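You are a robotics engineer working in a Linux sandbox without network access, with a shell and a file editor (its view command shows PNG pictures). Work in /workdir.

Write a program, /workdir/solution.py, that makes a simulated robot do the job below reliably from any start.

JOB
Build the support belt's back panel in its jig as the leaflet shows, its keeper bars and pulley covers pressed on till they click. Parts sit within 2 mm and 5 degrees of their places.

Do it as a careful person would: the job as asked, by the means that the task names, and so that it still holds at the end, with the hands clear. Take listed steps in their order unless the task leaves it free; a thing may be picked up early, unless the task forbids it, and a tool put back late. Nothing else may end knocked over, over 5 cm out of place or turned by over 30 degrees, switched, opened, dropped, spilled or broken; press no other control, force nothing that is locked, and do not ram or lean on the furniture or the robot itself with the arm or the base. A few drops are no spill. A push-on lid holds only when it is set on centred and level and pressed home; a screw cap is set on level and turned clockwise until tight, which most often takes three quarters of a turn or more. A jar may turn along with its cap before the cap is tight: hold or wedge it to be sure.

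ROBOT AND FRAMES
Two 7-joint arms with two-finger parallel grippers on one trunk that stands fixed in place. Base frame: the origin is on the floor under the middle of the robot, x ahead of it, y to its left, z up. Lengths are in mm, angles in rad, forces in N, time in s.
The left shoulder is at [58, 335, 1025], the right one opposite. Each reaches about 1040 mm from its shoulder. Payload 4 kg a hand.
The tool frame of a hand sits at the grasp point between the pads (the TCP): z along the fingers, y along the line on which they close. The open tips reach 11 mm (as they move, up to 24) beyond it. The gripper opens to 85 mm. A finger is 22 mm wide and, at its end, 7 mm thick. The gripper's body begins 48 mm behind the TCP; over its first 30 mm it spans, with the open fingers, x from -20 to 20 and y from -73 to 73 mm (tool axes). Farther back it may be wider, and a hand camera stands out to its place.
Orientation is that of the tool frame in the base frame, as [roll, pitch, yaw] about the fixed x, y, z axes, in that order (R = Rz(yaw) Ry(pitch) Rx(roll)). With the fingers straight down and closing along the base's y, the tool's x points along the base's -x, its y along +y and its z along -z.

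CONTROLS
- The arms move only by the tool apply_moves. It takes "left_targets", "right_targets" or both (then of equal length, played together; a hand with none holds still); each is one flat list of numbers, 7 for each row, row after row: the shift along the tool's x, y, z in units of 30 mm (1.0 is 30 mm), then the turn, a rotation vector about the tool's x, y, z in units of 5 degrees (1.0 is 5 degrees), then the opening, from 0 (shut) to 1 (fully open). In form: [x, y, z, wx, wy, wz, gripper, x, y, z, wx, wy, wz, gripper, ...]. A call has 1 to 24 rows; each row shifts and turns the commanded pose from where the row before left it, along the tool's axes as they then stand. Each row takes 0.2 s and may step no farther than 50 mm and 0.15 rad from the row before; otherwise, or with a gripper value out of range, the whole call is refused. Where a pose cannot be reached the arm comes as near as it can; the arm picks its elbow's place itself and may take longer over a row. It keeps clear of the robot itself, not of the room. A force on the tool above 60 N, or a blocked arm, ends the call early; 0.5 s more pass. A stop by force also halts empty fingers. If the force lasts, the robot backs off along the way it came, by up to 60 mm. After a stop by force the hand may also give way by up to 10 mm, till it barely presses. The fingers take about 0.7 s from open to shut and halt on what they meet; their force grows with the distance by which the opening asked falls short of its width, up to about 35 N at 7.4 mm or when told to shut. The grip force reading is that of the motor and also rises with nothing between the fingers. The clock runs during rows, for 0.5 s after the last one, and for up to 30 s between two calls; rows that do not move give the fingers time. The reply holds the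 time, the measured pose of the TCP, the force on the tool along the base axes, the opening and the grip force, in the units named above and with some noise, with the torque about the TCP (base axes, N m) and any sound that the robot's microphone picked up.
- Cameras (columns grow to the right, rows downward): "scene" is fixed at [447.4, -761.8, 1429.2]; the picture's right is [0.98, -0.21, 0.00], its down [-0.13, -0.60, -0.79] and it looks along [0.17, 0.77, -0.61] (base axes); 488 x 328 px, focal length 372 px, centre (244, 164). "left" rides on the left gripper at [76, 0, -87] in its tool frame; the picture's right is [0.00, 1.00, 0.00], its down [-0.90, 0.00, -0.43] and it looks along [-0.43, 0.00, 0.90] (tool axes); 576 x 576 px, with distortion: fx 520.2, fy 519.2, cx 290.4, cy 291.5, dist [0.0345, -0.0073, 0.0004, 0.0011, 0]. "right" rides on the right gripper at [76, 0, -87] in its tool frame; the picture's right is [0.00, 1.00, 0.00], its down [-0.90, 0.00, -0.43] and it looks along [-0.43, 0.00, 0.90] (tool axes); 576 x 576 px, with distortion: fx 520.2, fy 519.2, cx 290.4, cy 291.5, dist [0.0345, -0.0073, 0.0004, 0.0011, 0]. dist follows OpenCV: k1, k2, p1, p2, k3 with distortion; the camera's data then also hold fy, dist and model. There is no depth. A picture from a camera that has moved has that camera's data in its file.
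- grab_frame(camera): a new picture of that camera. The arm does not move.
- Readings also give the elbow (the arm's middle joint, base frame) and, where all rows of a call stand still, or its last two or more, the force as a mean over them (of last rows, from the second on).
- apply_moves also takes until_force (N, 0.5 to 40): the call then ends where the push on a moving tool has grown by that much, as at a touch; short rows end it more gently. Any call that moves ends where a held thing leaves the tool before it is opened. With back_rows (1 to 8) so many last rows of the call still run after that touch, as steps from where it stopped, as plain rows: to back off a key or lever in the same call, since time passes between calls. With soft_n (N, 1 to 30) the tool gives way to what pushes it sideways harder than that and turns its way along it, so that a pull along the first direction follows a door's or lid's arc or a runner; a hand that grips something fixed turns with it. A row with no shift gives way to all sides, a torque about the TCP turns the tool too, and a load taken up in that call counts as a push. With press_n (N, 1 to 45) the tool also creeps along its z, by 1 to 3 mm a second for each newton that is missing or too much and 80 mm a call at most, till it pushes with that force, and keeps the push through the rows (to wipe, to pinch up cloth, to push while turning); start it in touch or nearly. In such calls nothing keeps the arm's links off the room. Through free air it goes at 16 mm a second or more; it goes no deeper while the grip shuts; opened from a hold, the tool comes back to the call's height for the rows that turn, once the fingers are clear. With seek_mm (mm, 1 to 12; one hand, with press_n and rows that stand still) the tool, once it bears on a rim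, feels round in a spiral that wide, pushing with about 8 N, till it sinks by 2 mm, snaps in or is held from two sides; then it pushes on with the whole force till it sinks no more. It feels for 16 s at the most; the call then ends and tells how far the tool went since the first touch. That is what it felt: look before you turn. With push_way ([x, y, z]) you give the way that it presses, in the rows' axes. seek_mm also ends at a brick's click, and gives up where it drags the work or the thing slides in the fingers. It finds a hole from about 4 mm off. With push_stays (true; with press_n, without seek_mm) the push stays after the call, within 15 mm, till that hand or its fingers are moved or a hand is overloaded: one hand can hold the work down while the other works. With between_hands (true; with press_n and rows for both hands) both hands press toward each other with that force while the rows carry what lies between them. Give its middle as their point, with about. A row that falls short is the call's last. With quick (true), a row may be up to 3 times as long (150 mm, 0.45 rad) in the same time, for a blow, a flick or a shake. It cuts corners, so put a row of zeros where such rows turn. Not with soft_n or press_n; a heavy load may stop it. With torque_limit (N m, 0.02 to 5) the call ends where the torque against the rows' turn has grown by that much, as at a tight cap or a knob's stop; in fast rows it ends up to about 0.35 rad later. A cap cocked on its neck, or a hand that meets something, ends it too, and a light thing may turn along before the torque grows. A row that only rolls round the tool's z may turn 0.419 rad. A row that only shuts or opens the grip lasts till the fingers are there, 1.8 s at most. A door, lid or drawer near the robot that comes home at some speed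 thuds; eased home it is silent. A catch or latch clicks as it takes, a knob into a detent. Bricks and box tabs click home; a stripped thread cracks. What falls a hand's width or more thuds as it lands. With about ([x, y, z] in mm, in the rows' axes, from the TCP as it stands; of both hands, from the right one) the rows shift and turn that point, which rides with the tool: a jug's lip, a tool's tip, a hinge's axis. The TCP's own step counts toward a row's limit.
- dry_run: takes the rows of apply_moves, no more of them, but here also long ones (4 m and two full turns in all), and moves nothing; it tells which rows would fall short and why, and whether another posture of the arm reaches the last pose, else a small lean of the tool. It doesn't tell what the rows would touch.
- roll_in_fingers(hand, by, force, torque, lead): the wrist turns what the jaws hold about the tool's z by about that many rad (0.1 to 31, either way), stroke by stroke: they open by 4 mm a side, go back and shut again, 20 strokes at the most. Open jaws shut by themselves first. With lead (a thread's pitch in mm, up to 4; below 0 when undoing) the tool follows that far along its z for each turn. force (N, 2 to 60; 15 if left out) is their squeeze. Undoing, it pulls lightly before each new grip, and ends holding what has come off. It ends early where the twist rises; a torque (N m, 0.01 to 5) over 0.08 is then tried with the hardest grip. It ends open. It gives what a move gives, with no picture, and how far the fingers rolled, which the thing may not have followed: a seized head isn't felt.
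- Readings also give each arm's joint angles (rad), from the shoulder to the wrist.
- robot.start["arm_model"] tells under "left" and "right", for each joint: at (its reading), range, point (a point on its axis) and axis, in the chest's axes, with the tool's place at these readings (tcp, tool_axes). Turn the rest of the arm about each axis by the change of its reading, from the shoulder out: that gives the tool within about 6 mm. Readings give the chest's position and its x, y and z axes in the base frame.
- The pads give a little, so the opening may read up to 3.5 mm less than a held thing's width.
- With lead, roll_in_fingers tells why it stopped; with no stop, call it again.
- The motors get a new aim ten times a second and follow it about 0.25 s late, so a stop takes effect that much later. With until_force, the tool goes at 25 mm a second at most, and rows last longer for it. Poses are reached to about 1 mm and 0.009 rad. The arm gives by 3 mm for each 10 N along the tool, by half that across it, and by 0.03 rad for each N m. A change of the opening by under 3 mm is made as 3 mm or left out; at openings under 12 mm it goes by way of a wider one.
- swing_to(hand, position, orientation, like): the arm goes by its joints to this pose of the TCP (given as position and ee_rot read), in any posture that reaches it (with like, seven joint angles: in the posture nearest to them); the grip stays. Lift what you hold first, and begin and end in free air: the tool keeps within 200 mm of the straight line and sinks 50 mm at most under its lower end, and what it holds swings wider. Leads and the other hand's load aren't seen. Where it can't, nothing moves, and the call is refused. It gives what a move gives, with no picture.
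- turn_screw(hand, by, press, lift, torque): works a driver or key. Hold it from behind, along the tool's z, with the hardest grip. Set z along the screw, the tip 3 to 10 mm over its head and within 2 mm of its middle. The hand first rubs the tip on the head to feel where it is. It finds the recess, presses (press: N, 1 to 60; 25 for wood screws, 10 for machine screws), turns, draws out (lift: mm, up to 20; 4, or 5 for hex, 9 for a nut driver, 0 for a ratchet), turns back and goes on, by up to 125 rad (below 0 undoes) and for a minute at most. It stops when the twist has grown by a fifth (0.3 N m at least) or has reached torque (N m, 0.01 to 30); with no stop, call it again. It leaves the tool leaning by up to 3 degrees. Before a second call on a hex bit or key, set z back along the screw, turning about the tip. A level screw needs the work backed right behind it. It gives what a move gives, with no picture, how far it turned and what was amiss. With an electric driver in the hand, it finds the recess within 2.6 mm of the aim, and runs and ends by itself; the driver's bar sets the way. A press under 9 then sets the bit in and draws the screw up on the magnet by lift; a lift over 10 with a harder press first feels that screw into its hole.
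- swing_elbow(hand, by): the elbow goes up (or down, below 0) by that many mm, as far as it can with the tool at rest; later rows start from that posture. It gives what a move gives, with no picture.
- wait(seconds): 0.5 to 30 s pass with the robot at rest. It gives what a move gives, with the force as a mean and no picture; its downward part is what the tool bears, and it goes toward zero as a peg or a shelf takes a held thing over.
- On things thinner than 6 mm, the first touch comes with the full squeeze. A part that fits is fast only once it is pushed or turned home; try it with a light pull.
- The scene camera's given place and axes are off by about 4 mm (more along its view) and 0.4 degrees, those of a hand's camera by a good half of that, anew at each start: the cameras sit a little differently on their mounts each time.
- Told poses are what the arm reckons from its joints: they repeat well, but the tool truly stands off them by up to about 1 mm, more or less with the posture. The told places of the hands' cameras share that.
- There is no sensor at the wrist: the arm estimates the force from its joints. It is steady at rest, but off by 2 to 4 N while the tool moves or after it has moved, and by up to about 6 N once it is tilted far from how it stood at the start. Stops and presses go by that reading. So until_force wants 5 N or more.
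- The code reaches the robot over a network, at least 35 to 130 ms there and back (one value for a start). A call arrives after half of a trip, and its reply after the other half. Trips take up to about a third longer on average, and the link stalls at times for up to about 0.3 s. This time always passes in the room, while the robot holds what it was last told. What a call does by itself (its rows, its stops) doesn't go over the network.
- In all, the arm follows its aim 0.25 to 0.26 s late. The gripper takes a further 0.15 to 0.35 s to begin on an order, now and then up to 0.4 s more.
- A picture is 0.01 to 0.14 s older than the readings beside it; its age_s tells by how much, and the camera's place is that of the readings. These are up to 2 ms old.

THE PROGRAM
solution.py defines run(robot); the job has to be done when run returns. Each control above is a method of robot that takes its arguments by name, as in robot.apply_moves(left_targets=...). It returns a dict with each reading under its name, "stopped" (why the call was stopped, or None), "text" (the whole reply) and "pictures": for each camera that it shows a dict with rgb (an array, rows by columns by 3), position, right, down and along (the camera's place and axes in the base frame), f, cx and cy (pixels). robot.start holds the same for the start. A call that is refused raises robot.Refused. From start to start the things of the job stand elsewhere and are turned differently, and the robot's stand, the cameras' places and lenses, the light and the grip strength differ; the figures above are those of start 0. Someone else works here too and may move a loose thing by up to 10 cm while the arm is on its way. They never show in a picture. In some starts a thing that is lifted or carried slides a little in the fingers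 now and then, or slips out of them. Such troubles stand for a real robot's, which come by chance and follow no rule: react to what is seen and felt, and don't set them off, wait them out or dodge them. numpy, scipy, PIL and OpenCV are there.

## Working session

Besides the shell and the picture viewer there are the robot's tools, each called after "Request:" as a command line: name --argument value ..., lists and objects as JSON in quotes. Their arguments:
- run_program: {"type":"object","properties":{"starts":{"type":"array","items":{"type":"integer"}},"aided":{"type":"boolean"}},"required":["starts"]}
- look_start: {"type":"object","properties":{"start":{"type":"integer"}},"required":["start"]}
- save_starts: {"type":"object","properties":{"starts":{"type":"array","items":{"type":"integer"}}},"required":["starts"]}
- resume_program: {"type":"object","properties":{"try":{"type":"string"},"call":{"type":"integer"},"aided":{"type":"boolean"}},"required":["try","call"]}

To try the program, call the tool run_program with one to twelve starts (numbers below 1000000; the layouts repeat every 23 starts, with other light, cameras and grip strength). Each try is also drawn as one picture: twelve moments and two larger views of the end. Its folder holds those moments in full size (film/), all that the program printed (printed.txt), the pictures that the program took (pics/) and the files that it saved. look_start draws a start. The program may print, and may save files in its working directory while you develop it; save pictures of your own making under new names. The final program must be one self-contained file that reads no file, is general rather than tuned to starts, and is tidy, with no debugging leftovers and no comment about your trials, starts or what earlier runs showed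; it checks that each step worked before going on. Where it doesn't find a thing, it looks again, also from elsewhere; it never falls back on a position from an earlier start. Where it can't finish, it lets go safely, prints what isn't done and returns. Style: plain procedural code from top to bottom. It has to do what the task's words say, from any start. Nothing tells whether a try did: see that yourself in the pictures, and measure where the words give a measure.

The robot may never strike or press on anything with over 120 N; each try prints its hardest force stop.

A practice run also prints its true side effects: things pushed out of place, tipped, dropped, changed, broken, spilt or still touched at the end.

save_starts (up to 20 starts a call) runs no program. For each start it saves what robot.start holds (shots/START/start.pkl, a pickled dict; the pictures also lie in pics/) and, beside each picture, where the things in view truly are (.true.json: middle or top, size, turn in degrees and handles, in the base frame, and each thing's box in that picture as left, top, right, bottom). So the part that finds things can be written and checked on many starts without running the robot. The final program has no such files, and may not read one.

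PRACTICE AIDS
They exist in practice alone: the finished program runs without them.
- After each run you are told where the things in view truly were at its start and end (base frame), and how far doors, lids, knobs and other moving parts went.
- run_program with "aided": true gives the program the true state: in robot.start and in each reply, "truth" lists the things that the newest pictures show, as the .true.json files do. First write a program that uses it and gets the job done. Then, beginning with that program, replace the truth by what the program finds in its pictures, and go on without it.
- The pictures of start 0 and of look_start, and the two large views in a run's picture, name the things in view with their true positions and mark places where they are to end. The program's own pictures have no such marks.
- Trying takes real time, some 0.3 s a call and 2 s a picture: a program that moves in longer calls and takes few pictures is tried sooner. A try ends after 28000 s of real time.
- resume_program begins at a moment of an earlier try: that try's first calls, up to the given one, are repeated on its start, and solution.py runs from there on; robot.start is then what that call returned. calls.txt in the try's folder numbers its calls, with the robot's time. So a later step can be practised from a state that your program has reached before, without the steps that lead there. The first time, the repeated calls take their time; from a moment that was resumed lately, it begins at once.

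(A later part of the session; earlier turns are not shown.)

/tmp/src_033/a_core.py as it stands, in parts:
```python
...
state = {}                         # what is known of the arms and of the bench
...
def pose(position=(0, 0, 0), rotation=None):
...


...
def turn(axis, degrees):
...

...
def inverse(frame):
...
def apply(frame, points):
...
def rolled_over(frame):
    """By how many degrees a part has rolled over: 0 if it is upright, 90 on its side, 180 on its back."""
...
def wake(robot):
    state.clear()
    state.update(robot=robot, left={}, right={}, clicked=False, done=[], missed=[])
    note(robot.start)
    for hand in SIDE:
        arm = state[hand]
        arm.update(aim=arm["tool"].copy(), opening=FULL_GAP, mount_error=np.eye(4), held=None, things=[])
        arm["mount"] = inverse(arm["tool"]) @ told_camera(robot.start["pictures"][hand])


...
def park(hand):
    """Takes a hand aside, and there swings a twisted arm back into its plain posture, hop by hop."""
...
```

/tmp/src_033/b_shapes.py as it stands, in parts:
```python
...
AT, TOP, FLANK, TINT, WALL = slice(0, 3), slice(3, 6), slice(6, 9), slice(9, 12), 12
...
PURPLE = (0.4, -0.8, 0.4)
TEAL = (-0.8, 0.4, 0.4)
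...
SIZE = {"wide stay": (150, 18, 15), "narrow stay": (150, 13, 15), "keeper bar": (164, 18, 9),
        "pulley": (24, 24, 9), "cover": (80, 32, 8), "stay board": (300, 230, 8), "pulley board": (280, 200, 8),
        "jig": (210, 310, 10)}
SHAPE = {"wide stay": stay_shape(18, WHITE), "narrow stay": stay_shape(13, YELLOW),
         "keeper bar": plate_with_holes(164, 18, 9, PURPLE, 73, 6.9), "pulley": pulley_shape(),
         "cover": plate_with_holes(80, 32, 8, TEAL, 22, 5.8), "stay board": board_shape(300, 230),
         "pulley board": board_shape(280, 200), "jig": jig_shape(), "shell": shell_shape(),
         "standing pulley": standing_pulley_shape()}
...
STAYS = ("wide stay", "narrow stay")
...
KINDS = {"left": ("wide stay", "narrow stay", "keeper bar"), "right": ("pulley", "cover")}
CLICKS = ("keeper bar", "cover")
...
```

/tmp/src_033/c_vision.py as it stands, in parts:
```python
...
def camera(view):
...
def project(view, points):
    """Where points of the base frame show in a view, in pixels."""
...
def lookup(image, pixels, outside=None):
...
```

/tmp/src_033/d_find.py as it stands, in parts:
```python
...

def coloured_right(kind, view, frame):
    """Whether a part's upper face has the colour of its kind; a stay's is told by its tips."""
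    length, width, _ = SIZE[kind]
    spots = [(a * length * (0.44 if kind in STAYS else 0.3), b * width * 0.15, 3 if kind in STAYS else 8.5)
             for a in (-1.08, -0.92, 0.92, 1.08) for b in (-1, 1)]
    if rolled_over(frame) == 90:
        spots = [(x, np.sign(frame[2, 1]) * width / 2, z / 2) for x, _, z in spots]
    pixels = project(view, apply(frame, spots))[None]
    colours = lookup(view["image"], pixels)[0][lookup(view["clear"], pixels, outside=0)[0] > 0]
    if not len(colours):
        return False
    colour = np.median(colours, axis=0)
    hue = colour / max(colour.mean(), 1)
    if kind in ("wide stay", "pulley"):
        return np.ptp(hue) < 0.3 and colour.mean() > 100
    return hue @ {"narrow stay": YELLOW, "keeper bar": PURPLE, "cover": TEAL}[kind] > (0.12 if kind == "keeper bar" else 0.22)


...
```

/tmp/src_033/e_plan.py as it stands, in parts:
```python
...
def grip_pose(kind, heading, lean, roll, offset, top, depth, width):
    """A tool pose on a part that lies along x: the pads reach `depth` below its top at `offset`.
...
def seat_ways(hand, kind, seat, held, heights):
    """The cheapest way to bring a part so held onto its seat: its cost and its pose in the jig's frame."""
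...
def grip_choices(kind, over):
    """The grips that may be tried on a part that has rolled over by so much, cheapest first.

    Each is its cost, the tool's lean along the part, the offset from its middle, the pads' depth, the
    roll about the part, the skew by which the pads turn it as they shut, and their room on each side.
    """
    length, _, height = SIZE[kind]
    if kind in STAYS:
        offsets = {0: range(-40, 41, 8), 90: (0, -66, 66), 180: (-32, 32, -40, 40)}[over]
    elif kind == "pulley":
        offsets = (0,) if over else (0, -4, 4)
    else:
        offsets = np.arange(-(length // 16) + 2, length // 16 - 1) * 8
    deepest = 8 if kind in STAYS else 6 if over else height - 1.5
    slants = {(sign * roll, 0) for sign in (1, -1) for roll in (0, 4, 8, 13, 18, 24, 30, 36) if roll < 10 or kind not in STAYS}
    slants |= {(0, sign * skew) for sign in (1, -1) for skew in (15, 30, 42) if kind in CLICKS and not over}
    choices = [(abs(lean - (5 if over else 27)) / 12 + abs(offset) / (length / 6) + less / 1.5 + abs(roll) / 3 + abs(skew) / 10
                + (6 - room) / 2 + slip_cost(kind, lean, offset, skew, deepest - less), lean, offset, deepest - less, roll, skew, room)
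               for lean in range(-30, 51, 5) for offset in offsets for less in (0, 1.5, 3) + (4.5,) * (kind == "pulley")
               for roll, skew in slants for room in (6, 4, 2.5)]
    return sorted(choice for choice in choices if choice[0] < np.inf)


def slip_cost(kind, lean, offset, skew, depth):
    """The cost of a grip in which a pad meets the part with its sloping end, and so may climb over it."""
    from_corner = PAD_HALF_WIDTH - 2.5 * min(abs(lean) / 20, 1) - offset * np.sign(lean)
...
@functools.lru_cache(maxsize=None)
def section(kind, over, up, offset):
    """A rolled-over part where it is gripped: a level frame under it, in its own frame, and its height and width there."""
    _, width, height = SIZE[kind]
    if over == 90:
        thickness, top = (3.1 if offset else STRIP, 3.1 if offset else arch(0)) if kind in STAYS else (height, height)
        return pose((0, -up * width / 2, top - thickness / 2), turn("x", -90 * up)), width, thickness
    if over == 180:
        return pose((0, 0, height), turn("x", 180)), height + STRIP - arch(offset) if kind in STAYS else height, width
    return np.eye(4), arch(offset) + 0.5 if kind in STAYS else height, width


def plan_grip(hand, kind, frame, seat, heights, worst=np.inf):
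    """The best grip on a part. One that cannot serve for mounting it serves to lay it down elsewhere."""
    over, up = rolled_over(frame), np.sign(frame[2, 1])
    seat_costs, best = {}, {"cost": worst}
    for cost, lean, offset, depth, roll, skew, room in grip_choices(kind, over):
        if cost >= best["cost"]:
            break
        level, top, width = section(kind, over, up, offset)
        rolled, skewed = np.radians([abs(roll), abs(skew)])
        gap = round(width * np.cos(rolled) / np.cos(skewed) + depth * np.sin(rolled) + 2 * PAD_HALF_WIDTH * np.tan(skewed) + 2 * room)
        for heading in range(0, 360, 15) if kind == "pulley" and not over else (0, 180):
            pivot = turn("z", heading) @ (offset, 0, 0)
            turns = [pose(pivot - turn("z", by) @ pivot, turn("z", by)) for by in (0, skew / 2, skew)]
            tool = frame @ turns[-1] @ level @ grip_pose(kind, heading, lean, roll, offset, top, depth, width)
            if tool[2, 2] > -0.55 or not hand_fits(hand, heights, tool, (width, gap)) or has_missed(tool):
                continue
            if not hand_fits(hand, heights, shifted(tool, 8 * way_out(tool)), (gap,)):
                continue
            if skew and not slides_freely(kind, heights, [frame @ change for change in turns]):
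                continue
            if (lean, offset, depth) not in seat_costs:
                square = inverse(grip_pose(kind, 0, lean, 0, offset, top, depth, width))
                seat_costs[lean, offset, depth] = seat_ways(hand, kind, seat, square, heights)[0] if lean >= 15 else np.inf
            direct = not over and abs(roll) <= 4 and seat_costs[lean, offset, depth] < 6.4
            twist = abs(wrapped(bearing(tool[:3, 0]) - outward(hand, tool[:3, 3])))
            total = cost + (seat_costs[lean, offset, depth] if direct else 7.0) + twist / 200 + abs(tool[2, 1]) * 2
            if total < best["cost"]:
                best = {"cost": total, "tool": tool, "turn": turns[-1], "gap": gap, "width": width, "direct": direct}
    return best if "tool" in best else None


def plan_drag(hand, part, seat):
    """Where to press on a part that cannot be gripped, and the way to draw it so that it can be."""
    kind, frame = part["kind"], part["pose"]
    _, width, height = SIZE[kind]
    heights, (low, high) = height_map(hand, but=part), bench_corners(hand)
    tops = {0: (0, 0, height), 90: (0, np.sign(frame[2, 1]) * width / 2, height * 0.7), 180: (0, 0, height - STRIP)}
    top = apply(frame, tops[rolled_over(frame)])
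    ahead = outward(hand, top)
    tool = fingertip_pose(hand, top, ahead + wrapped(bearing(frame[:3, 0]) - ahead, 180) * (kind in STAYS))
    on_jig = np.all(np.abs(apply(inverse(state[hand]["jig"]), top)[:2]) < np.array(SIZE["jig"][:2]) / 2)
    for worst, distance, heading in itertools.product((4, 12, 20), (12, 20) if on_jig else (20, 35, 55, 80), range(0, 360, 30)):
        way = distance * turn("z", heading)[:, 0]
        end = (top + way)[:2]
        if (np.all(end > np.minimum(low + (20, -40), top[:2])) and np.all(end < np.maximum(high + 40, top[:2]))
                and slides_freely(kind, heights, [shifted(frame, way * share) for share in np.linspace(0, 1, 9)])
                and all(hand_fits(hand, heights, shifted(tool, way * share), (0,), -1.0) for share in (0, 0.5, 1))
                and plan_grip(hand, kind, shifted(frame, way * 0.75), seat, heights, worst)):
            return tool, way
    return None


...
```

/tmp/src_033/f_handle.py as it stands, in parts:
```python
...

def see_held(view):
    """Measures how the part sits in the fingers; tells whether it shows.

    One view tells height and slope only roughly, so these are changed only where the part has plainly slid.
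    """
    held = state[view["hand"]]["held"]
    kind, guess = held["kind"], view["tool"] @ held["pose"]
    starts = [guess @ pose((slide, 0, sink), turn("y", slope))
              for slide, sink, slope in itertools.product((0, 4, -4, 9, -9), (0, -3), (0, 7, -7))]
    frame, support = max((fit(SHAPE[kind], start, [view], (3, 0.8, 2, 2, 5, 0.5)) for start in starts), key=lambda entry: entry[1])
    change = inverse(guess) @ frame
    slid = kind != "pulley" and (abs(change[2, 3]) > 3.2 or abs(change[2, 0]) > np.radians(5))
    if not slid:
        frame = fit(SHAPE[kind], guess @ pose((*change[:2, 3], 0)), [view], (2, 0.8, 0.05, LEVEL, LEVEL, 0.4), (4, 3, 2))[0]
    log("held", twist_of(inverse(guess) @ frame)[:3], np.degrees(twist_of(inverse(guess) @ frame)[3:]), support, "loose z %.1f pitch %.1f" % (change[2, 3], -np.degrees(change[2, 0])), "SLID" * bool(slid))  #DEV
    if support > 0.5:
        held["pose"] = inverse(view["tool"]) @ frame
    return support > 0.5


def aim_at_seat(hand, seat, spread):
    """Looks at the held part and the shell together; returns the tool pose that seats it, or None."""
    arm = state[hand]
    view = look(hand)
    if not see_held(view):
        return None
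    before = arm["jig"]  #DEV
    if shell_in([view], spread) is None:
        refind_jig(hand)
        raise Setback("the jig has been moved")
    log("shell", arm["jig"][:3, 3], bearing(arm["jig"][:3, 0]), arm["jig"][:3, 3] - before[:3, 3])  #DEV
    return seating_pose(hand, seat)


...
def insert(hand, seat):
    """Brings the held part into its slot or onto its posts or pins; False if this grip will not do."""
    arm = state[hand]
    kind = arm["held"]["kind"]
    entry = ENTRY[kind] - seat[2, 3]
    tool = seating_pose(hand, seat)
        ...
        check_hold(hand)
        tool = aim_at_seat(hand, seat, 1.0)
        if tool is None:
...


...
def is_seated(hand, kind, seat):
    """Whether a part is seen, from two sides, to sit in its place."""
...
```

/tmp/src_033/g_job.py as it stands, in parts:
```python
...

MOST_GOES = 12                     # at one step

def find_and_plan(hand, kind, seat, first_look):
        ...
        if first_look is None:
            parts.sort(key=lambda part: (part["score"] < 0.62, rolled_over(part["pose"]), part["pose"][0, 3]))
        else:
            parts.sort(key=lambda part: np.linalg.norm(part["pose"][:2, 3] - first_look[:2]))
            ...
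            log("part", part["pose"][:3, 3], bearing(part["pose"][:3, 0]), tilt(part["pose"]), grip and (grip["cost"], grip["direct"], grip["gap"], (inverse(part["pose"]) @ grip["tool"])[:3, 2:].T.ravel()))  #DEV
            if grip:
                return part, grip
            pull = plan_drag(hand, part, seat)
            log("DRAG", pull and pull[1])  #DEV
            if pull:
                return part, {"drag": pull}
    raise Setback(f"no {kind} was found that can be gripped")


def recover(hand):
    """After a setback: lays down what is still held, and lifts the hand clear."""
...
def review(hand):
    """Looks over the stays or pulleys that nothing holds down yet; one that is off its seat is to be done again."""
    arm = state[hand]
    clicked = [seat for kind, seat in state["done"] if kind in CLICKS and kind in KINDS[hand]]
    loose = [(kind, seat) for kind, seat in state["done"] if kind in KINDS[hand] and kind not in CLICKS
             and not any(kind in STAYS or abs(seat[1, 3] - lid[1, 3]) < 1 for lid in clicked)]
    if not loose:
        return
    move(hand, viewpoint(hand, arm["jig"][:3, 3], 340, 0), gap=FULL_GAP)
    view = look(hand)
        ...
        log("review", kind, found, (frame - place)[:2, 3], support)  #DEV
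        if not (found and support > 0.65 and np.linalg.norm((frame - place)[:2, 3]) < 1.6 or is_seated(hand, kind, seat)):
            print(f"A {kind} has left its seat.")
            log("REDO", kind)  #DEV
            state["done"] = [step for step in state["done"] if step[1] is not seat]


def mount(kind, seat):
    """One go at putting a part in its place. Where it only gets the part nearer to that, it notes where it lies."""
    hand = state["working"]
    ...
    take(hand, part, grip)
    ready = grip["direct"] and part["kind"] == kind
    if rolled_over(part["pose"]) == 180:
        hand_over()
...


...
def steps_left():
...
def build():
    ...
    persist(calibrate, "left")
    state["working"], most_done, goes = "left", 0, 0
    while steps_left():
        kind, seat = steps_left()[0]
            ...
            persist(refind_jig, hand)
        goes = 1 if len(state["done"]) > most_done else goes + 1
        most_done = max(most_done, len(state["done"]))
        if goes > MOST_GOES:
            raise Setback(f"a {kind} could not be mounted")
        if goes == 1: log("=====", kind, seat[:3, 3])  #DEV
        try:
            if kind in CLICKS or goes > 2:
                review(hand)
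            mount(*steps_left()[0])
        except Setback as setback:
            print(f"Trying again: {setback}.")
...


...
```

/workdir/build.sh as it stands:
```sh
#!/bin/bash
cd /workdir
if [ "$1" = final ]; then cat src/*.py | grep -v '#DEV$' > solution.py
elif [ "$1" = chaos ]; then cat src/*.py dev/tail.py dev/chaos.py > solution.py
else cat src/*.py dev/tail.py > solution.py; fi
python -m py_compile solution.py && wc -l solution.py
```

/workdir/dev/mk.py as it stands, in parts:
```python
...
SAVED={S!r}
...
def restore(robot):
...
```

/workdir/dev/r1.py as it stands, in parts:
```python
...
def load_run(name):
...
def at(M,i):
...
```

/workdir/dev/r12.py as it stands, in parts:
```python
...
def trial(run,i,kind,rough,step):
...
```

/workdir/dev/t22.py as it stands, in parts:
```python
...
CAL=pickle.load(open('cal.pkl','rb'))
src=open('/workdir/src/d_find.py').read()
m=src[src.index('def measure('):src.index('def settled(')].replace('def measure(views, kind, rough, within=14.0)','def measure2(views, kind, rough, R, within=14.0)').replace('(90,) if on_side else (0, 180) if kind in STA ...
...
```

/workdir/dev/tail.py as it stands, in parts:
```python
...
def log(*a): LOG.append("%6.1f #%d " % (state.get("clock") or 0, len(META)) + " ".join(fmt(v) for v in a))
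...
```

View /workdir/pics/q1.png

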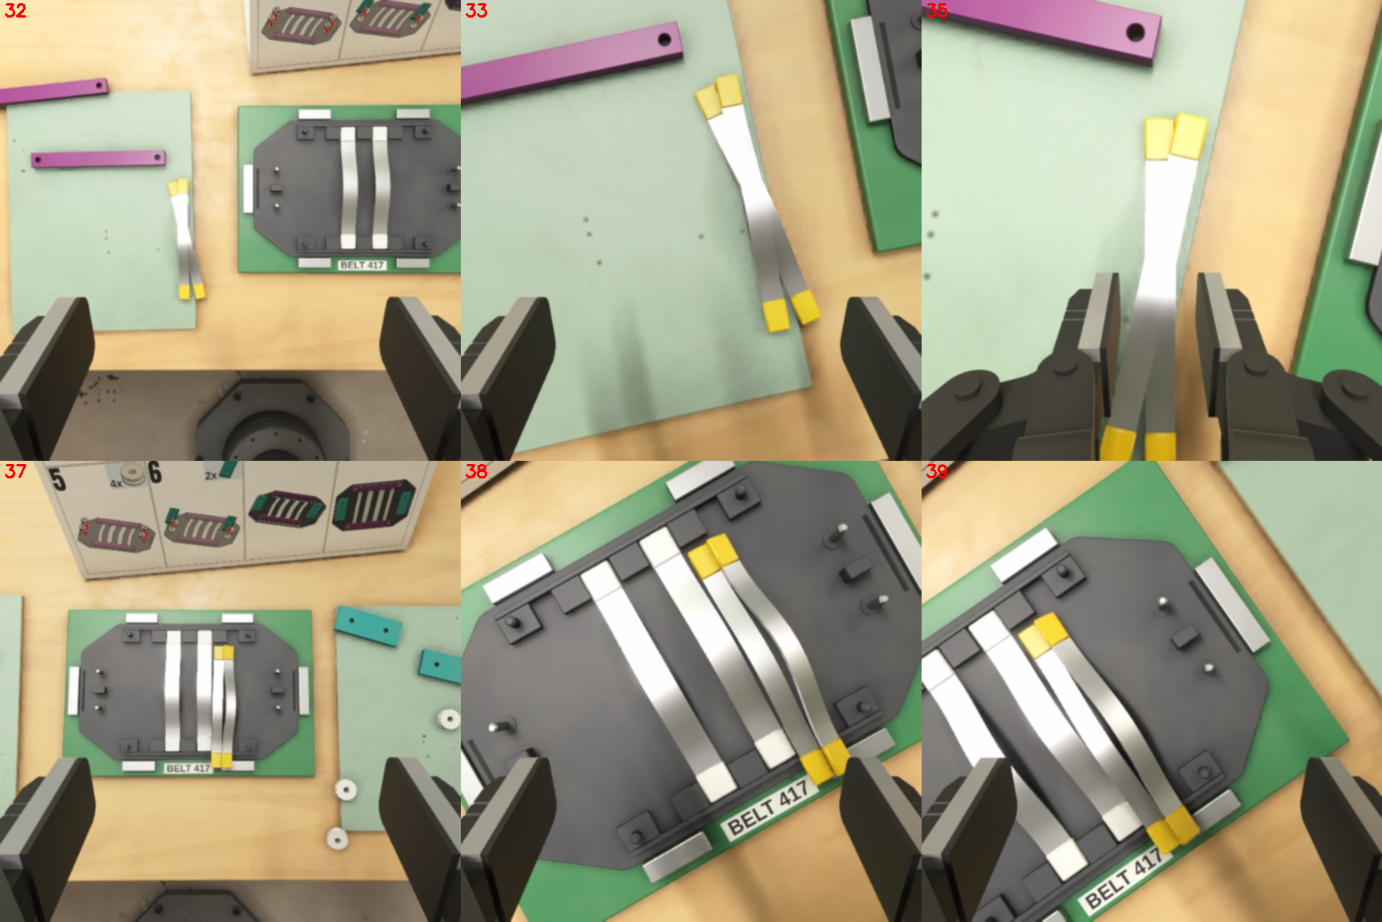

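```bash
cd /workdir; python3 - <<'E'
import re
def sub(f,a,b):
    s=open('src/'+f).read(); assert s.count(a)==1,(f,a,s.count(a)); open('src/'+f,'w').write(s.replace(a,b))

# --- colours
sub('d_find.py','''def coloured_right(kind, view, frame):''','''def colours_at(view, points):
    """The colours at those of the points that show in a view."""
    pixels = project(view, points)[None]
    return lookup(view["image"], pixels)[0][lookup(view["clear"], pixels, outside=0)[0] > 0]


def is_buried(view, kind, frame):
    """Whether a keeper bar lies over a stay's place, or a cover over a pulley's."""
    colours = colours_at(view, apply(frame, SHAPE[kind][:, AT]))
    over = colours @ (PURPLE if kind in STAYS else TEAL) > 0.22 * colours.mean(axis=1)
    return over.sum() > 0.08 * len(over)


def coloured_right(kind, view, frame):''')
sub('d_find.py','''    pixels = project(view, apply(frame, spots))[None]
    colours = lookup(view["image"], pixels)[0][lookup(view["clear"], pixels, outside=0)[0] > 0]
    if not len(colours):''','''    colours = colours_at(view, apply(frame, spots))
    if not len(colours):''')

# --- lengthwise grip
sub('e_plan.py','''    Each is its cost, the tool's lean along the part, the offset from its middle, the pads' depth, the
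    roll about the part, the skew by which the pads turn it as they shut, and their room on each side.
''','''    Each is its cost, the tool's lean along the part, the offset from its middle, the pads' depth, the
    roll about the part, the skew by which the pads turn it as they shut, their room on each side, and
    whether they take it by its ends.
''')
sub('e_plan.py','''                + (6 - room) / 2 + slip_cost(kind, lean, offset, skew, deepest - less), lean, offset, deepest - less, roll, skew, room)
               for lean in range(-30, 51, 5) for offset in offsets for less in (0, 1.5, 3) + (4.5,) * (kind == "pulley")
               for roll, skew in slants for room in (6, 4, 2.5)]
''','''                + (6 - room) / 2 + slip_cost(kind, lean, offset, skew, deepest - less),
                lean, offset, deepest - less, roll, skew, room, False)
               for lean in range(-30, 51, 5) for offset in offsets for less in (0, 1.5, 3) + (4.5,) * (kind == "pulley")
               for roll, skew in slants for room in (6, 4, 2.5)]
    if kind == "cover" and not over:
        choices += [(2 + abs(lean) / 12 + less / 1.5, lean, offset, deepest - less, 0, 0, 2.5, True)
                    for lean in range(-30, 31, 5) for offset in (0, -6, 6) for less in (0, 1.5)]
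''')
sub('e_plan.py','''def section(kind, over, up, offset):
    """A rolled-over part where it is gripped: a level frame under it, in its own frame, and its height and width there."""
    _, width, height = SIZE[kind]
''','''def section(kind, over, up, offset, by_ends):
    """A part where it is gripped: a level frame under it, in its own frame, and its height and width there."""
    length, width, height = SIZE[kind]
    if by_ends:
        return pose(rotation=turn("z", 90)), height, length
''')
sub('e_plan.py','''    for cost, lean, offset, depth, roll, skew, room in grip_choices(kind, over):''','''    for cost, lean, offset, depth, roll, skew, room, by_ends in grip_choices(kind, over):''')
sub('e_plan.py','''section(kind, over, up, offset)
''','''section(kind, over, up, offset, by_ends)
''')
sub('e_plan.py','''            if (lean, offset, depth) not in seat_costs:
                square = inverse(grip_pose(kind, 0, lean, 0, offset, top, depth, width))
                seat_costs[lean, offset, depth] = seat_ways(hand, kind, seat, square, heights)[0] if lean >= 15 else np.inf
            direct = not over and abs(roll) <= 4 and seat_costs[lean, offset, depth] < 6.4
''','''            plain = not over and not by_ends and abs(roll) <= 4 and lean >= 15
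            if plain and (lean, offset, depth) not in seat_costs:
                square = inverse(grip_pose(kind, 0, lean, 0, offset, top, depth, width))
                seat_costs[lean, offset, depth] = seat_ways(hand, kind, seat, square, heights)[0]
            direct = plain and seat_costs[lean, offset, depth] < 6.4
''')
# --- drags vary
sub('e_plan.py','''    """Where to press on a part that cannot be gripped, and the way to draw it so that it can be."""''','''    """Where to press on a part that cannot be gripped, and a way to draw it so that it can be; another at each go."""''')
sub('e_plan.py','''        way = distance * turn("z", heading)[:, 0]
''','''        way = distance * turn("z", heading + 150 * state["goes"])[:, 0]
''')
sub('a_core.py','''clicked=False, done=[], missed=[])''','''clicked=False, done=[], missed=[], goes=0)''')

# --- slides
sub('f_handle.py','''def see_held(view):
    """Measures how the part sits in the fingers; tells whether it shows.

    One view tells height and slope only roughly, so these are changed only where the part has plainly slid.
''','''def see_held(view, stuck):
    """Measures how the part sits in the fingers; tells whether it shows.

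    One view tells height and slope only roughly, so these are changed only where the part has plainly slid,
    or a little less plainly where it has been `stuck` on its way in.
''')
sub('f_handle.py','''abs(change[2, 3]) > 3.2 or''','''abs(change[2, 3]) > (2.0 if stuck else 3.2) or''')
sub('f_handle.py','''def aim_at_seat(hand, seat, spread):''','''def aim_at_seat(hand, seat, spread, stuck=False):''')
sub('f_handle.py','''    if not see_held(view):''','''    if not see_held(view, stuck):''')
sub('f_handle.py','''aim_at_seat(hand, seat, 1.0)''','''aim_at_seat(hand, seat, 1.0, stuck=attempt > 1)''')

# --- job
sub('g_job.py','''MOST_GOES = 12 ''','''MOST_GOES = 15 ''')
sub('g_job.py','''            parts.sort(key=lambda part: (part["score"] < 0.62, rolled_over(part["pose"]), part["pose"][0, 3]))
''','''            nearest = 1 if kind in STAYS else 0        # a stay to the jig, another part to the robot
            parts.sort(key=lambda part: (part["score"] < 0.62, rolled_over(part["pose"]), part["pose"][nearest, 3]))
''')
sub('g_job.py','''            if grip:
                return part, grip
            pull = plan_drag(hand, part, seat)
            log("DRAG", pull and pull[1])  #DEV
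            if pull:
                return part, {"drag": pull}
''','''            awkward = len(state["missed"]) > 1 and state["goes"] % 3 == 0
            pull = plan_drag(hand, part, seat) if awkward or not grip else None
            if awkward or not grip: log("DRAG", pull and pull[1])  #DEV
            if pull or grip:
                return part, {"drag": pull} if pull else grip
''')
sub('g_job.py','''    """Looks over the stays or pulleys that nothing holds down yet; one that is off its seat is to be done again."""
''','''    """Looks over the stays or pulleys that nothing holds down yet; one that is off its seat is to be done again.

    Returns False where a fallen keeper bar or cover has to be taken off them first.
    """
''')
sub('g_job.py','''    if not loose:
        return
''','''    if not loose:
        return True
''')
sub('g_job.py','''        if not (found and support > 0.65 and np.linalg.norm((frame - place)[:2, 3]) < 1.6 or is_seated(hand, kind, seat)):
            print(f"A {kind} has left its seat.")
            log("REDO", kind)  #DEV
            state["done"] = [step for step in state["done"] if step[1] is not seat]


def mount(kind, seat):
''','''        if found and support > 0.65 and np.linalg.norm((frame - place)[:2, 3]) < 1.6:
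            continue
        if is_buried(view, kind, place):
            log("BURIED", kind)  #DEV
            state["last_seen"] = place[:3, 3]
            return False
        if not is_seated(hand, kind, seat):
            print(f"A {kind} has left its seat.")
            log("REDO", kind)  #DEV
            state["done"] = [step for step in state["done"] if step[1] is not seat]
    return True


def mount(kind, seat, only_clear=False):
''')
sub('g_job.py','''    ready = grip["direct"] and part["kind"] == kind
''','''    ready = grip["direct"] and part["kind"] == kind and not only_clear
''')
sub('g_job.py','''    state["working"], most_done, goes = "left", 0, 0
''','''    state["working"], most_done = "left", -1
''')
sub('g_job.py','''        goes = 1 if len(state["done"]) > most_done else goes + 1
''','''        state["goes"] = 1 if len(state["done"]) > most_done else state["goes"] + 1
''')
sub('g_job.py','''        if goes > MOST_GOES:''','''        if state["goes"] > MOST_GOES:''')
sub('g_job.py','''        if goes == 1: log(''','''        if state["goes"] == 1: log(''')
sub('g_job.py','''            if kind in CLICKS or goes > 2:
                review(hand)
            mount(*steps_left()[0])
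''','''            if (kind in CLICKS or state["goes"] > 2) and not review(hand):
                mount(*next(step for step in steps_left() if step[0] in CLICKS), only_clear=True)
            else:
                mount(*steps_left()[0])
''')
E
./build.sh; cat dev/mk.py; cat dev/r12.py; cat dev/r1.py
```

```text
1656 solution.py
"""mk.py RUN PICINDEX BODYFILE: builds a solution that resumes with the state at that picture."""
import sys,pickle,glob,base64
import numpy as np
run,i,body=sys.argv[1],int(sys.argv[2]),sys.argv[3]
M=pickle.load(open(f'/workdir/runs/{run}/meta.pkl','rb'))
calls=[l.split() for l in open(f'/workdir/runs/{run}/calls.txt')]
grabs=[c for c in calls if c[-1]=='grab_frame']
print('call',grabs[i-len(M)])
S={'done':M[i]['done']}
def plain(v):
    if isinstance(v,np.ndarray): return ('A',v.tolist())
    if isinstance(v,dict): return {k:plain(x) for k,x in v.items()}
    if isinstance(v,list): return [plain(x) for x in v]
    if isinstance(v,np.generic): return v.item()
    return v
for h in ('left','right'):
    ms=[m for m in M[:i+1] if m['hand']==h]
    later=[m for m in M if m['hand']==h and m['table'] is not None]
    m=ms[-1] if ms and ms[-1]['table'] is not None else later[0] if later else dict(ms[-1],table=M[i]['table'],jig=M[i]['jig'])
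    S[h]=plain({k:m[k] for k in ('held','jig','table','mount','mount_error','things','board') if m[k] is not None})
src=''.join(open(f).read() for f in sorted(glob.glob('/workdir/src/*.py')))
src+=f'''
SAVED={S!r}
def unplain(v):
    if isinstance(v,tuple): return np.array(v[1])
    if isinstance(v,dict): return {{k:unplain(x) for k,x in v.items()}}
    if isinstance(v,list): return [unplain(x) for x in v]
    return v
ARM_MODEL={pickle.load(open('/workdir/shots/13/start.pkl','rb'))['arm_model']!r}
def restore(robot):
    robot.start.setdefault('arm_model',ARM_MODEL)
    state.clear(); state.update(robot=robot, left={{}}, right={{}}, clicked=False, missed=[], done=list(STEPS[:SAVED['done']]))
    note(robot.start)
    for hand in SIDE:
        arm=state[hand]; arm.update(aim=arm["tool"].copy(), opening=arm['gap'], held=None, things=[])
        arm.update(unplain(SAVED[hand]))
        if arm['held']: arm['opening']=0
'''+open(body).read()+open('/workdir/dev/tail.py').read()
open('/workdir/solution.py','w').write(src)
from r1 import *
import env
env.move=lambda *a,**k:None
def trial(run,i,kind,rough,step):
    M=load_run(run); vs=[at(M,i-2),at(M,i-1)]; h=vs[0]['hand']; a=state[h]
    Q=list(vs); env.look=lambda h:Q.pop(0)
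    part=min([t for t in a['things'] if t['kind']==kind],key=lambda t:np.linalg.norm(t['pose'][:2,3]-rough))
    ok=inspect(h,part); f=part['pose']; t0=time.process_time()
    g=plan_grip(h,kind,f,STEPS[step][1],height_map(h,but=part)); dt=time.process_time()-t0
    msg=''
    if g:
        G=inverse(f)@g['tool']; c=apply(inverse(g['tool']),middle(kind,f))
        msg='cost %.1f %s gap %d z %s y %s mid-in-tool %s'%(g['cost'],g['direct'],g['gap'],G[:3,2],g['tool'][:3,1],c)
    print(run,i,ok,apply(inverse(a['jig']),middle(kind,f)),'tilt %.0f'%tilt(f),'%.1fs'%dt,msg)
if __name__=='__main__':
  for i in (123,126,212,225,229,234,239,258): trial('032_start307',i,'pulley',(650,-100),9)
  trial('032_start307',86,'pulley',(650,-300),6)
  trial('032_start300',43,'narrow stay',(693,204),2); trial('032_start300',45,'narrow stay',(684,228),2); trial('032_start300',70,'narrow stay',(684,208),2)
  print(len(grip_choices('pulley',0)),len(grip_choices('keeper bar',0)),len(grip_choices('cover',0)),len(grip_choices('wide stay',0)))
from env import *
import pickle
def load_run(name):
    M=pickle.load(open(f'/workdir/runs/{name}/meta.pkl','rb'))
    if isinstance(M,tuple): M=M[0]
    state.clear(); state.update(left={},right={},done=[],clicked=False,missed=[])
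    return M
def at(M,i):
    m=M[i]; h=m['hand']; p=dict(m['pic'])
    if 'png' in p: p['rgb']=cv2.imdecode(p['png'],1)
    state[h].update(tool=m['tool'],gap=m['gap'],mount=m['mount'],mount_error=m['mount_error'],jig=m['jig'],table=m['table'],held=m['held'] and dict(m['held']),things=m['things'])
    if m.get('board') is not None: state[h]['board']=m['board']
    state['done']=STEPS[:m['done']]
    return make_view(h,p)
def save(name,ims,cols):
    h=max(i.shape[0] for i in ims); w=max(i.shape[1] for i in ims)
    rows=(len(ims)+cols-1)//cols
    S=np.zeros((rows*h,cols*w,3),np.uint8)
    for k,i in enumerate(ims): S[k//cols*h:k//cols*h+i.shape[0],k%cols*w:k%cols*w+i.shape[1]]=i
    cv2.imwrite(name,S[...,::-1])
```

```bash
cd /workdir/dev; sed -i 's/missed=\[\]/missed=[], goes=1/' mk.py r1.py; grep -n "missed" env.py | head -3; cat > r13.py <<'E'
from r12 import *
import glob,re,os
for i in (163,167,175,180,184): trial('034_start311',i,'cover',(700,-125),11)
for f in sorted(glob.glob('/workdir/runs/03[24]*/log.txt')):
    run=f.split('/')[-2]; idx=sorted({int(m[1])-1 for m in re.finditer(r'#(\d+) review',open(f).read())}); M=load_run(run); out=[]
    for i in idx:
        v=at(M,i); a=state[v['hand']]
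        if abs(camera(v)[2,3]-1080)>25: continue
        lids=[s for k,s in state['done'] if k in CLICKS and k in KINDS[v['hand']]]
        for k,s in state['done']:
            if k in KINDS[v['hand']] and k not in CLICKS and not any(k in STAYS or abs(s[1,3]-l[1,3])<1 for l in lids):
                c=colours_at(v,apply(a['jig']@s,SHAPE[k][:,AT])); o=(c@(PURPLE if k in STAYS else TEAL)>0.22*c.mean(axis=1)).mean()
                if o>0: out.append((i,k[:3],round(o,2)))
    print(run,len(idx),out[:7])
E
python3 r13.py
```

```text
034_start311 163 True [ -3.1  -82.92  23.72] tilt 20 1.4s cost 9.4 False gap 85 z [-0.  0. -1.] y [1.   0.02 0.  ] mid-in-tool [ 6.    0.   10.37]
034_start311 167 True [ -5.11 -80.97  23.63] tilt 18 1.1s cost 9.4 False gap 85 z [-0.  0. -1.] y [1.   0.03 0.01] mid-in-tool [-0.    0.   10.37]
034_start311 175 True [-12.44 -80.24  23.7 ] tilt 17 2.5s cost 17.2 False gap 44 z [ 0.5   0.27 -0.82] y [-0.   -1.   -0.01] mid-in-tool [12.73  1.28 37.12]
034_start311 180 True [-12.04 -77.76  19.37] tilt 1 3.2s 
034_start311 184 True [-20.1  -77.72  19.61] tilt 1 2.0s cost 14.1 False gap 44 z [ 0.5   0.12 -0.86] y [-0.03 -0.99 -0.15] mid-in-tool [12.57  0.59 37.4 ]
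032_start300 10 []
032_start301 9 [(61, 'wid', np.float64(0.1)), (61, 'wid', np.float64(0.1)), (61, 'nar', np.float64(0.11)), (61, 'nar', np.float64(0.1))]
032_start302 12 [(73, 'wid', np.float64(0.1)), (73, 'wid', np.float64(0.1)), (73, 'nar', np.float64(0.11)), (73, 'nar', np.float64(0.11)), (78, 'wid', np.float64(0.14)), (78, 'wid', np.float64(0.14)), (78, 'nar', np.float64(0.15))]
032_start303 6 []
032_start304 9 []
032_start305 5 []
032_start306 13 [(49, 'wid', np.float64(0.11)), (49, 'nar', np.float64(0.11))]
032_start307 15 [(212, 'pul', np.float64(0.11))]
034_start308 12 [(148, 'pul', np.float64(0.34)), (178, 'pul', np.float64(0.97)), (178, 'pul', np.float64(0.97))]
034_start309 14 [(83, 'wid', np.float64(0.06)), (83, 'wid', np.float64(0.12)), (83, 'nar', np.float64(0.13))]
034_start310 23 [(90, 'wid', np.float64(0.1)), (90, 'wid', np.float64(0.1)), (90, 'nar', np.float64(0.11)), (90, 'nar', np.float64(0.11)), (173, 'pul', np.float64(0.69)), (184, 'pul', np.float64(0.69)), (193, 'pul', np.float64(0.7))]
034_start311 18 [(159, 'pul', np.float64(0.22)), (159, 'pul', np.float64(0.26)), (163, 'pul', np.float64(0.09)), (163, 'pul', np.float64(0.18)), (167, 'pul', np.float64(0.11)), (167, 'pul', np.float64(0.16)), (171, 'pul', np.float64(0.09))]
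034_start312 5 []
034_start313 15 [(153, 'pul', np.float64(0.26)), (153, 'pul', np.float64(0.36)), (168, 'pul', np.float64(0.97)), (168, 'pul', np.float64(0.96)), (168, 'pul', np.float64(0.22)), (168, 'pul', np.float64(0.32)), (181, 'pul', np.float64(0.96))]
034_start314 4 []
034_start315 10 []
```

```bash
cd /workdir/dev; cat > body24.py <<'E'
import inspect as _i
def run(robot):
    restore(robot)
    HAND = "right" if SAVED["done"] >= 6 else "left"
    state["working"], most_done = HAND, -1
    state["last_seen"] = state[HAND]["jig"][:3, 3] + (-10, -60 if SAVED["done"] == 11 else 0, 0)
    while steps_left() and len(state["done"]) <= SAVED["done"]:
        kind, seat = steps_left()[0]
        hand = HAND
        state["goes"] = 1 if len(state["done"]) > most_done else state["goes"] + 1
        most_done = max(most_done, len(state["done"]))
        if state["goes"] > 10: break
        try:
            if (kind in CLICKS or state["goes"] > 2) and not review(hand):
                mount(*next(step for step in steps_left() if step[0] in CLICKS), only_clear=True)
            else:
                mount(*steps_left()[0])
        except Setback as setback:
            log("SETBACK", setback)
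            state["last_seen"] = recover(state["working"])
    park(state["working"]); print("done", len(state["done"]), "of", SAVED["done"] + 1)
E
python3 mk.py 034_start313 153 body24.py
```

```text
call ['535', '843.0', 's', 'grab_frame']
```

Request:
resume_program --try "034_start313" --call 535

```text
start 313: the program ran to its end; ended at 912 s after 53 calls; force stops 0; side effects: none; picture: runs/035_start313/film.png
truly, at the start (base frame, mm): wide stay middle [617.0, 307.0, 755.0], turned -87.0 degrees; wide stay middle [696.0, 94.0, 749.0], turned 91.0 degrees; narrow stay middle [620.0, 253.0, 755.0], turned -87.0 degrees; narrow stay middle [625.0, 147.0, 755.0], turned -87.0 degrees; lace pulley middle [625.0, -303.0, 752.0], turned 115.0 degrees; lace pulley middle [576.0, -258.0, 744.0], turned -90.0 degrees; lace pulley middle [552.0, -367.0, 752.0], turned -118.0 degrees; lace pulley middle [546.0, -315.0, 750.0], turned -23.0 degrees; keeper bar middle [741.0, 234.0, 752.0], turned -87.0 degrees; pulley cover middle [797.0, -309.0, 752.0], turned 179.0 degrees; keeper bar middle [815.0, 312.0, 752.0], turned 99.0 degrees; pulley cover middle [640.0, -410.0, 752.0], turned -96.0 degrees; pulley board middle [690.0, -380.0, 744.0], turned -90.0 degrees; stay board middle [676.0, 230.0, 744.0], turned -87.0 degrees; back shell middle [720.0, -95.0, 760.0], turned -90.0 degrees; panel jig middle [720.0, -95.0, 748.0], turned -90.0 degrees
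truly, at the end (base frame, mm): wide stay middle [719.0, -77.0, 761.0], turned -90.0 degrees; wide stay middle [719.0, -115.0, 761.0], turned -90.0 degrees; narrow stay middle [719.0, -150.0, 761.0], turned -90.0 degrees; narrow stay middle [719.0, -42.0, 761.0], turned -90.0 degrees; keeper bar middle [788.0, -96.0, 763.0], turned -90.0 degrees; pulley cover middle [719.0, -204.0, 769.0], turned 90.0 degrees; keeper bar middle [650.0, -95.0, 763.0], turned 90.0 degrees; pulley cover middle [719.0, 12.0, 769.0], turned -90.0 degrees; pulley board middle [690.0, -380.0, 744.0], turned -90.0 degrees; stay board middle [676.0, 230.0, 744.0], turned -87.0 degrees
done 12 of 12
```

```bash
cd /workdir; grep -v survey runs/035_start313/log.txt | cut -c1-170; cd dev; python3 mk.py 034_start311 160 body24.py
```

```text
 844.0 #1 review pulley True [0.42 0.  ] 0.69
 844.0 #1 review pulley True [0.15 0.03] 0.53
 844.0 #1 BURIED pulley
 851.2 #4 part [ 706.17 -215.96  763.21] -0.26 34.59 (4.49 True 44 [  0.42  -0.06  -0.9  -27.5    1.45  27.2 ])
 853.8 #5 hover [0.3  0.46 0.39] [-0.2  -0.03  0.1 ] 0.81
 858.4 #5 gripped 32.40 [ 0.3   0.73 -0.02] [ 0.5 -2.6  1.5]
 860.0 #5 lay down [ 629.22 -312.61  748.7 ] 0.00
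 871.5 #6 review pulley True [0.39 0.04] 0.87
 871.5 #6 review pulley True [0.17 0.1 ] 0.88
 880.1 #9 part [ 628.86 -313.22  748.06] -0.03 0.00 (0.23 True 44 [ 0.42 -0.   -0.91 -3.5   0.   27.26])
 881.9 #10 hover [-0.17 -0.02  0.13] [0.05 0.07 0.04] 0.92
 886.8 #10 gripped 32.00 [0.71 0.13 0.28] [ 0.8 -1.5  1.6]
 890.9 #11 held [0.15 0.08 0.02] [ 0.    0.   -0.01] 0.88 loose z 0.6 pitch -0.1 
 890.9 #11 shell [719.53 -94.7  740.14] 0.27 [-0.4   0.7   0.35]
 892.7 #12 held [-0.04  0.01  0.02] [0.   0.   0.02] 0.89 loose z 0.6 pitch -0.2 
 892.7 #12 shell [719.48 -94.94 740.22] 0.23 [-0.05 -0.24  0.08]
 895.3 #12 insert cover 0 short 1.3 [0.49 0.02] [ 0.7 -1.8  3.7]
 903.4 #12   move right [ 724.5 -202.   800. ] off [0.23 0.1  3.34] stopped in row 6 (right hand): the force on the tool changed by as much as was asked; the 
 903.4 #12 press from 1.3 False
 905.2 #12    heard: snap
 905.2 #12 pressed 0 22 [-0.27  0.2   0.24] [-2.  -2.2 23.3] True
 906.3 #12   move right [ 720.2 -202.9  804.1] off [ -3.8   -1.   -15.96] 
 910.0 #14 misfit cover [ 0.09 -0.08  1.05] [0.17 0.28 1.17] 0.80
call ['543', '863.1', 's', 'grab_frame']
```

Request:
resume_program --try "034_start311" --call 543

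```text
start 311: the program ran to its end; ended at 943 s after 53 calls; force stops 0; side effects: none; picture: runs/036_start311/film.png
truly, at the start (base frame, mm): wide stay middle [616.0, 357.0, 755.0], turned 95.0 degrees; wide stay middle [643.0, 236.0, 755.0], turned -92.0 degrees; narrow stay middle [645.0, 290.0, 755.0], turned -92.0 degrees; narrow stay middle [641.0, 184.0, 755.0], turned -92.0 degrees; lace pulley middle [686.0, -239.0, 752.0], turned -167.0 degrees; lace pulley middle [551.0, -384.0, 752.0], turned 58.0 degrees; lace pulley middle [587.0, -302.0, 752.0], turned -101.0 degrees; lace pulley middle [656.0, -315.0, 752.0], turned 170.0 degrees; keeper bar middle [774.0, 358.0, 752.0], turned 92.0 degrees; pulley cover middle [754.0, -258.0, 752.0], turned 20.0 degrees; keeper bar middle [816.0, 259.0, 752.0], turned -92.0 degrees; pulley cover middle [778.0, -373.0, 752.0], turned 145.0 degrees; pulley board middle [690.0, -330.0, 744.0], turned -90.0 degrees; stay board middle [699.0, 262.0, 744.0], turned -92.0 degrees; back shell middle [720.0, -45.0, 760.0], turned -90.0 degrees; panel jig middle [720.0, -45.0, 748.0], turned -90.0 degrees
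truly, at the end (base frame, mm): wide stay middle [719.0, -63.0, 761.0], turned 90.0 degrees; wide stay middle [719.0, -26.0, 761.0], turned -90.0 degrees; narrow stay middle [719.0, 9.0, 761.0], turned -90.0 degrees; narrow stay middle [719.0, -99.0, 761.0], turned -90.0 degrees; keeper bar middle [788.0, -45.0, 763.0], turned -90.0 degrees; pulley cover middle [719.0, 63.0, 769.0], turned 90.0 degrees; keeper bar middle [650.0, -45.0, 763.0], turned 90.0 degrees; pulley cover middle [719.0, -153.0, 769.0], turned 90.0 degrees; pulley board middle [690.0, -330.0, 744.0], turned -90.0 degrees; stay board middle [699.0, 262.0, 744.0], turned -92.0 degrees
done 12 of 12
```

```bash
cd /workdir; grep -v survey runs/036_start311/log.txt | cut -c1-170
```

```text
 865.2 #1 review pulley True [-0.02 -0.68] 0.73
 865.2 #1 review pulley True [-0.19 -0.69] 0.70
 873.2 #4 part [ 716.53 -128.48  760.1 ] 0.93 19.89 (9.37 False 85 [-0.   -0.   -1.    0.   -6.   14.37])
 879.2 #5 hover [-0.14  0.92 -0.24] [ 0.57  0.01 -0.03] 0.63
 884.3 #5 gripped 79.90 [ 0.04 -0.04  0.74] [0.9 0.5 3.5]
 886.0 #5 lay down [ 630.12 -261.92  748.9 ] 0.00
 900.0 #6 review pulley True [-0.13 -0.87] 0.86
 900.0 #6 review pulley True [-0.21 -0.85] 0.86
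 908.8 #9 part [ 630.55 -262.52  748.16] 0.05 0.00 (0.28 True 44 [ 0.42 -0.   -0.91 -3.5  -0.   27.26])
 910.8 #10 hover [-0.12 -0.17  0.09] [-0.05  0.03  0.03] 0.87
 915.6 #10 gripped 32.10 [-0.14  0.19  0.48] [1.3 1.9 0.4]
 919.8 #11 held [0.27 0.11 0.01] [0. 0. 0.] 0.86 loose z 0.4 pitch 0.2 
 919.8 #11 shell [719.67 -44.07 740.17] 0.08 [-0.19  0.45  0.6 ]
 921.6 #12 held [-0.05 -0.01  0.02] [0.   0.   0.02] 0.87 loose z 0.5 pitch 0.1 
 921.6 #12 shell [719.68 -44.05 740.31] 0.05 [0.01 0.02 0.15]
 924.2 #12 insert cover 0 short 1.3 [0.27 0.24] [-0.2  2.2  3.5]
 932.7 #12   move right [ 724.4 -150.8  800.3] off [0.33 0.09 3.55] stopped in row 6 (right hand): the force on the tool changed by as much as was asked; the 
 932.7 #12 press from 1.6 False
 934.5 #12    heard: snap
 934.5 #12 pressed 0 22 [-0.17 -0.01  0.15] [-0.6 -0.2 21.9] True
 935.7 #12   move right [ 720.2 -151.8  803.1] off [ -3.7   -0.9  -17.06] 
 939.8 #14 misfit cover [ 0.09 -0.05  1.31] [0.1  0.07 1.66] 0.73
```

```bash
cd /workdir; cp -r src /tmp/src_036; ./build.sh chaos
```

```text
1683 solution.py
```

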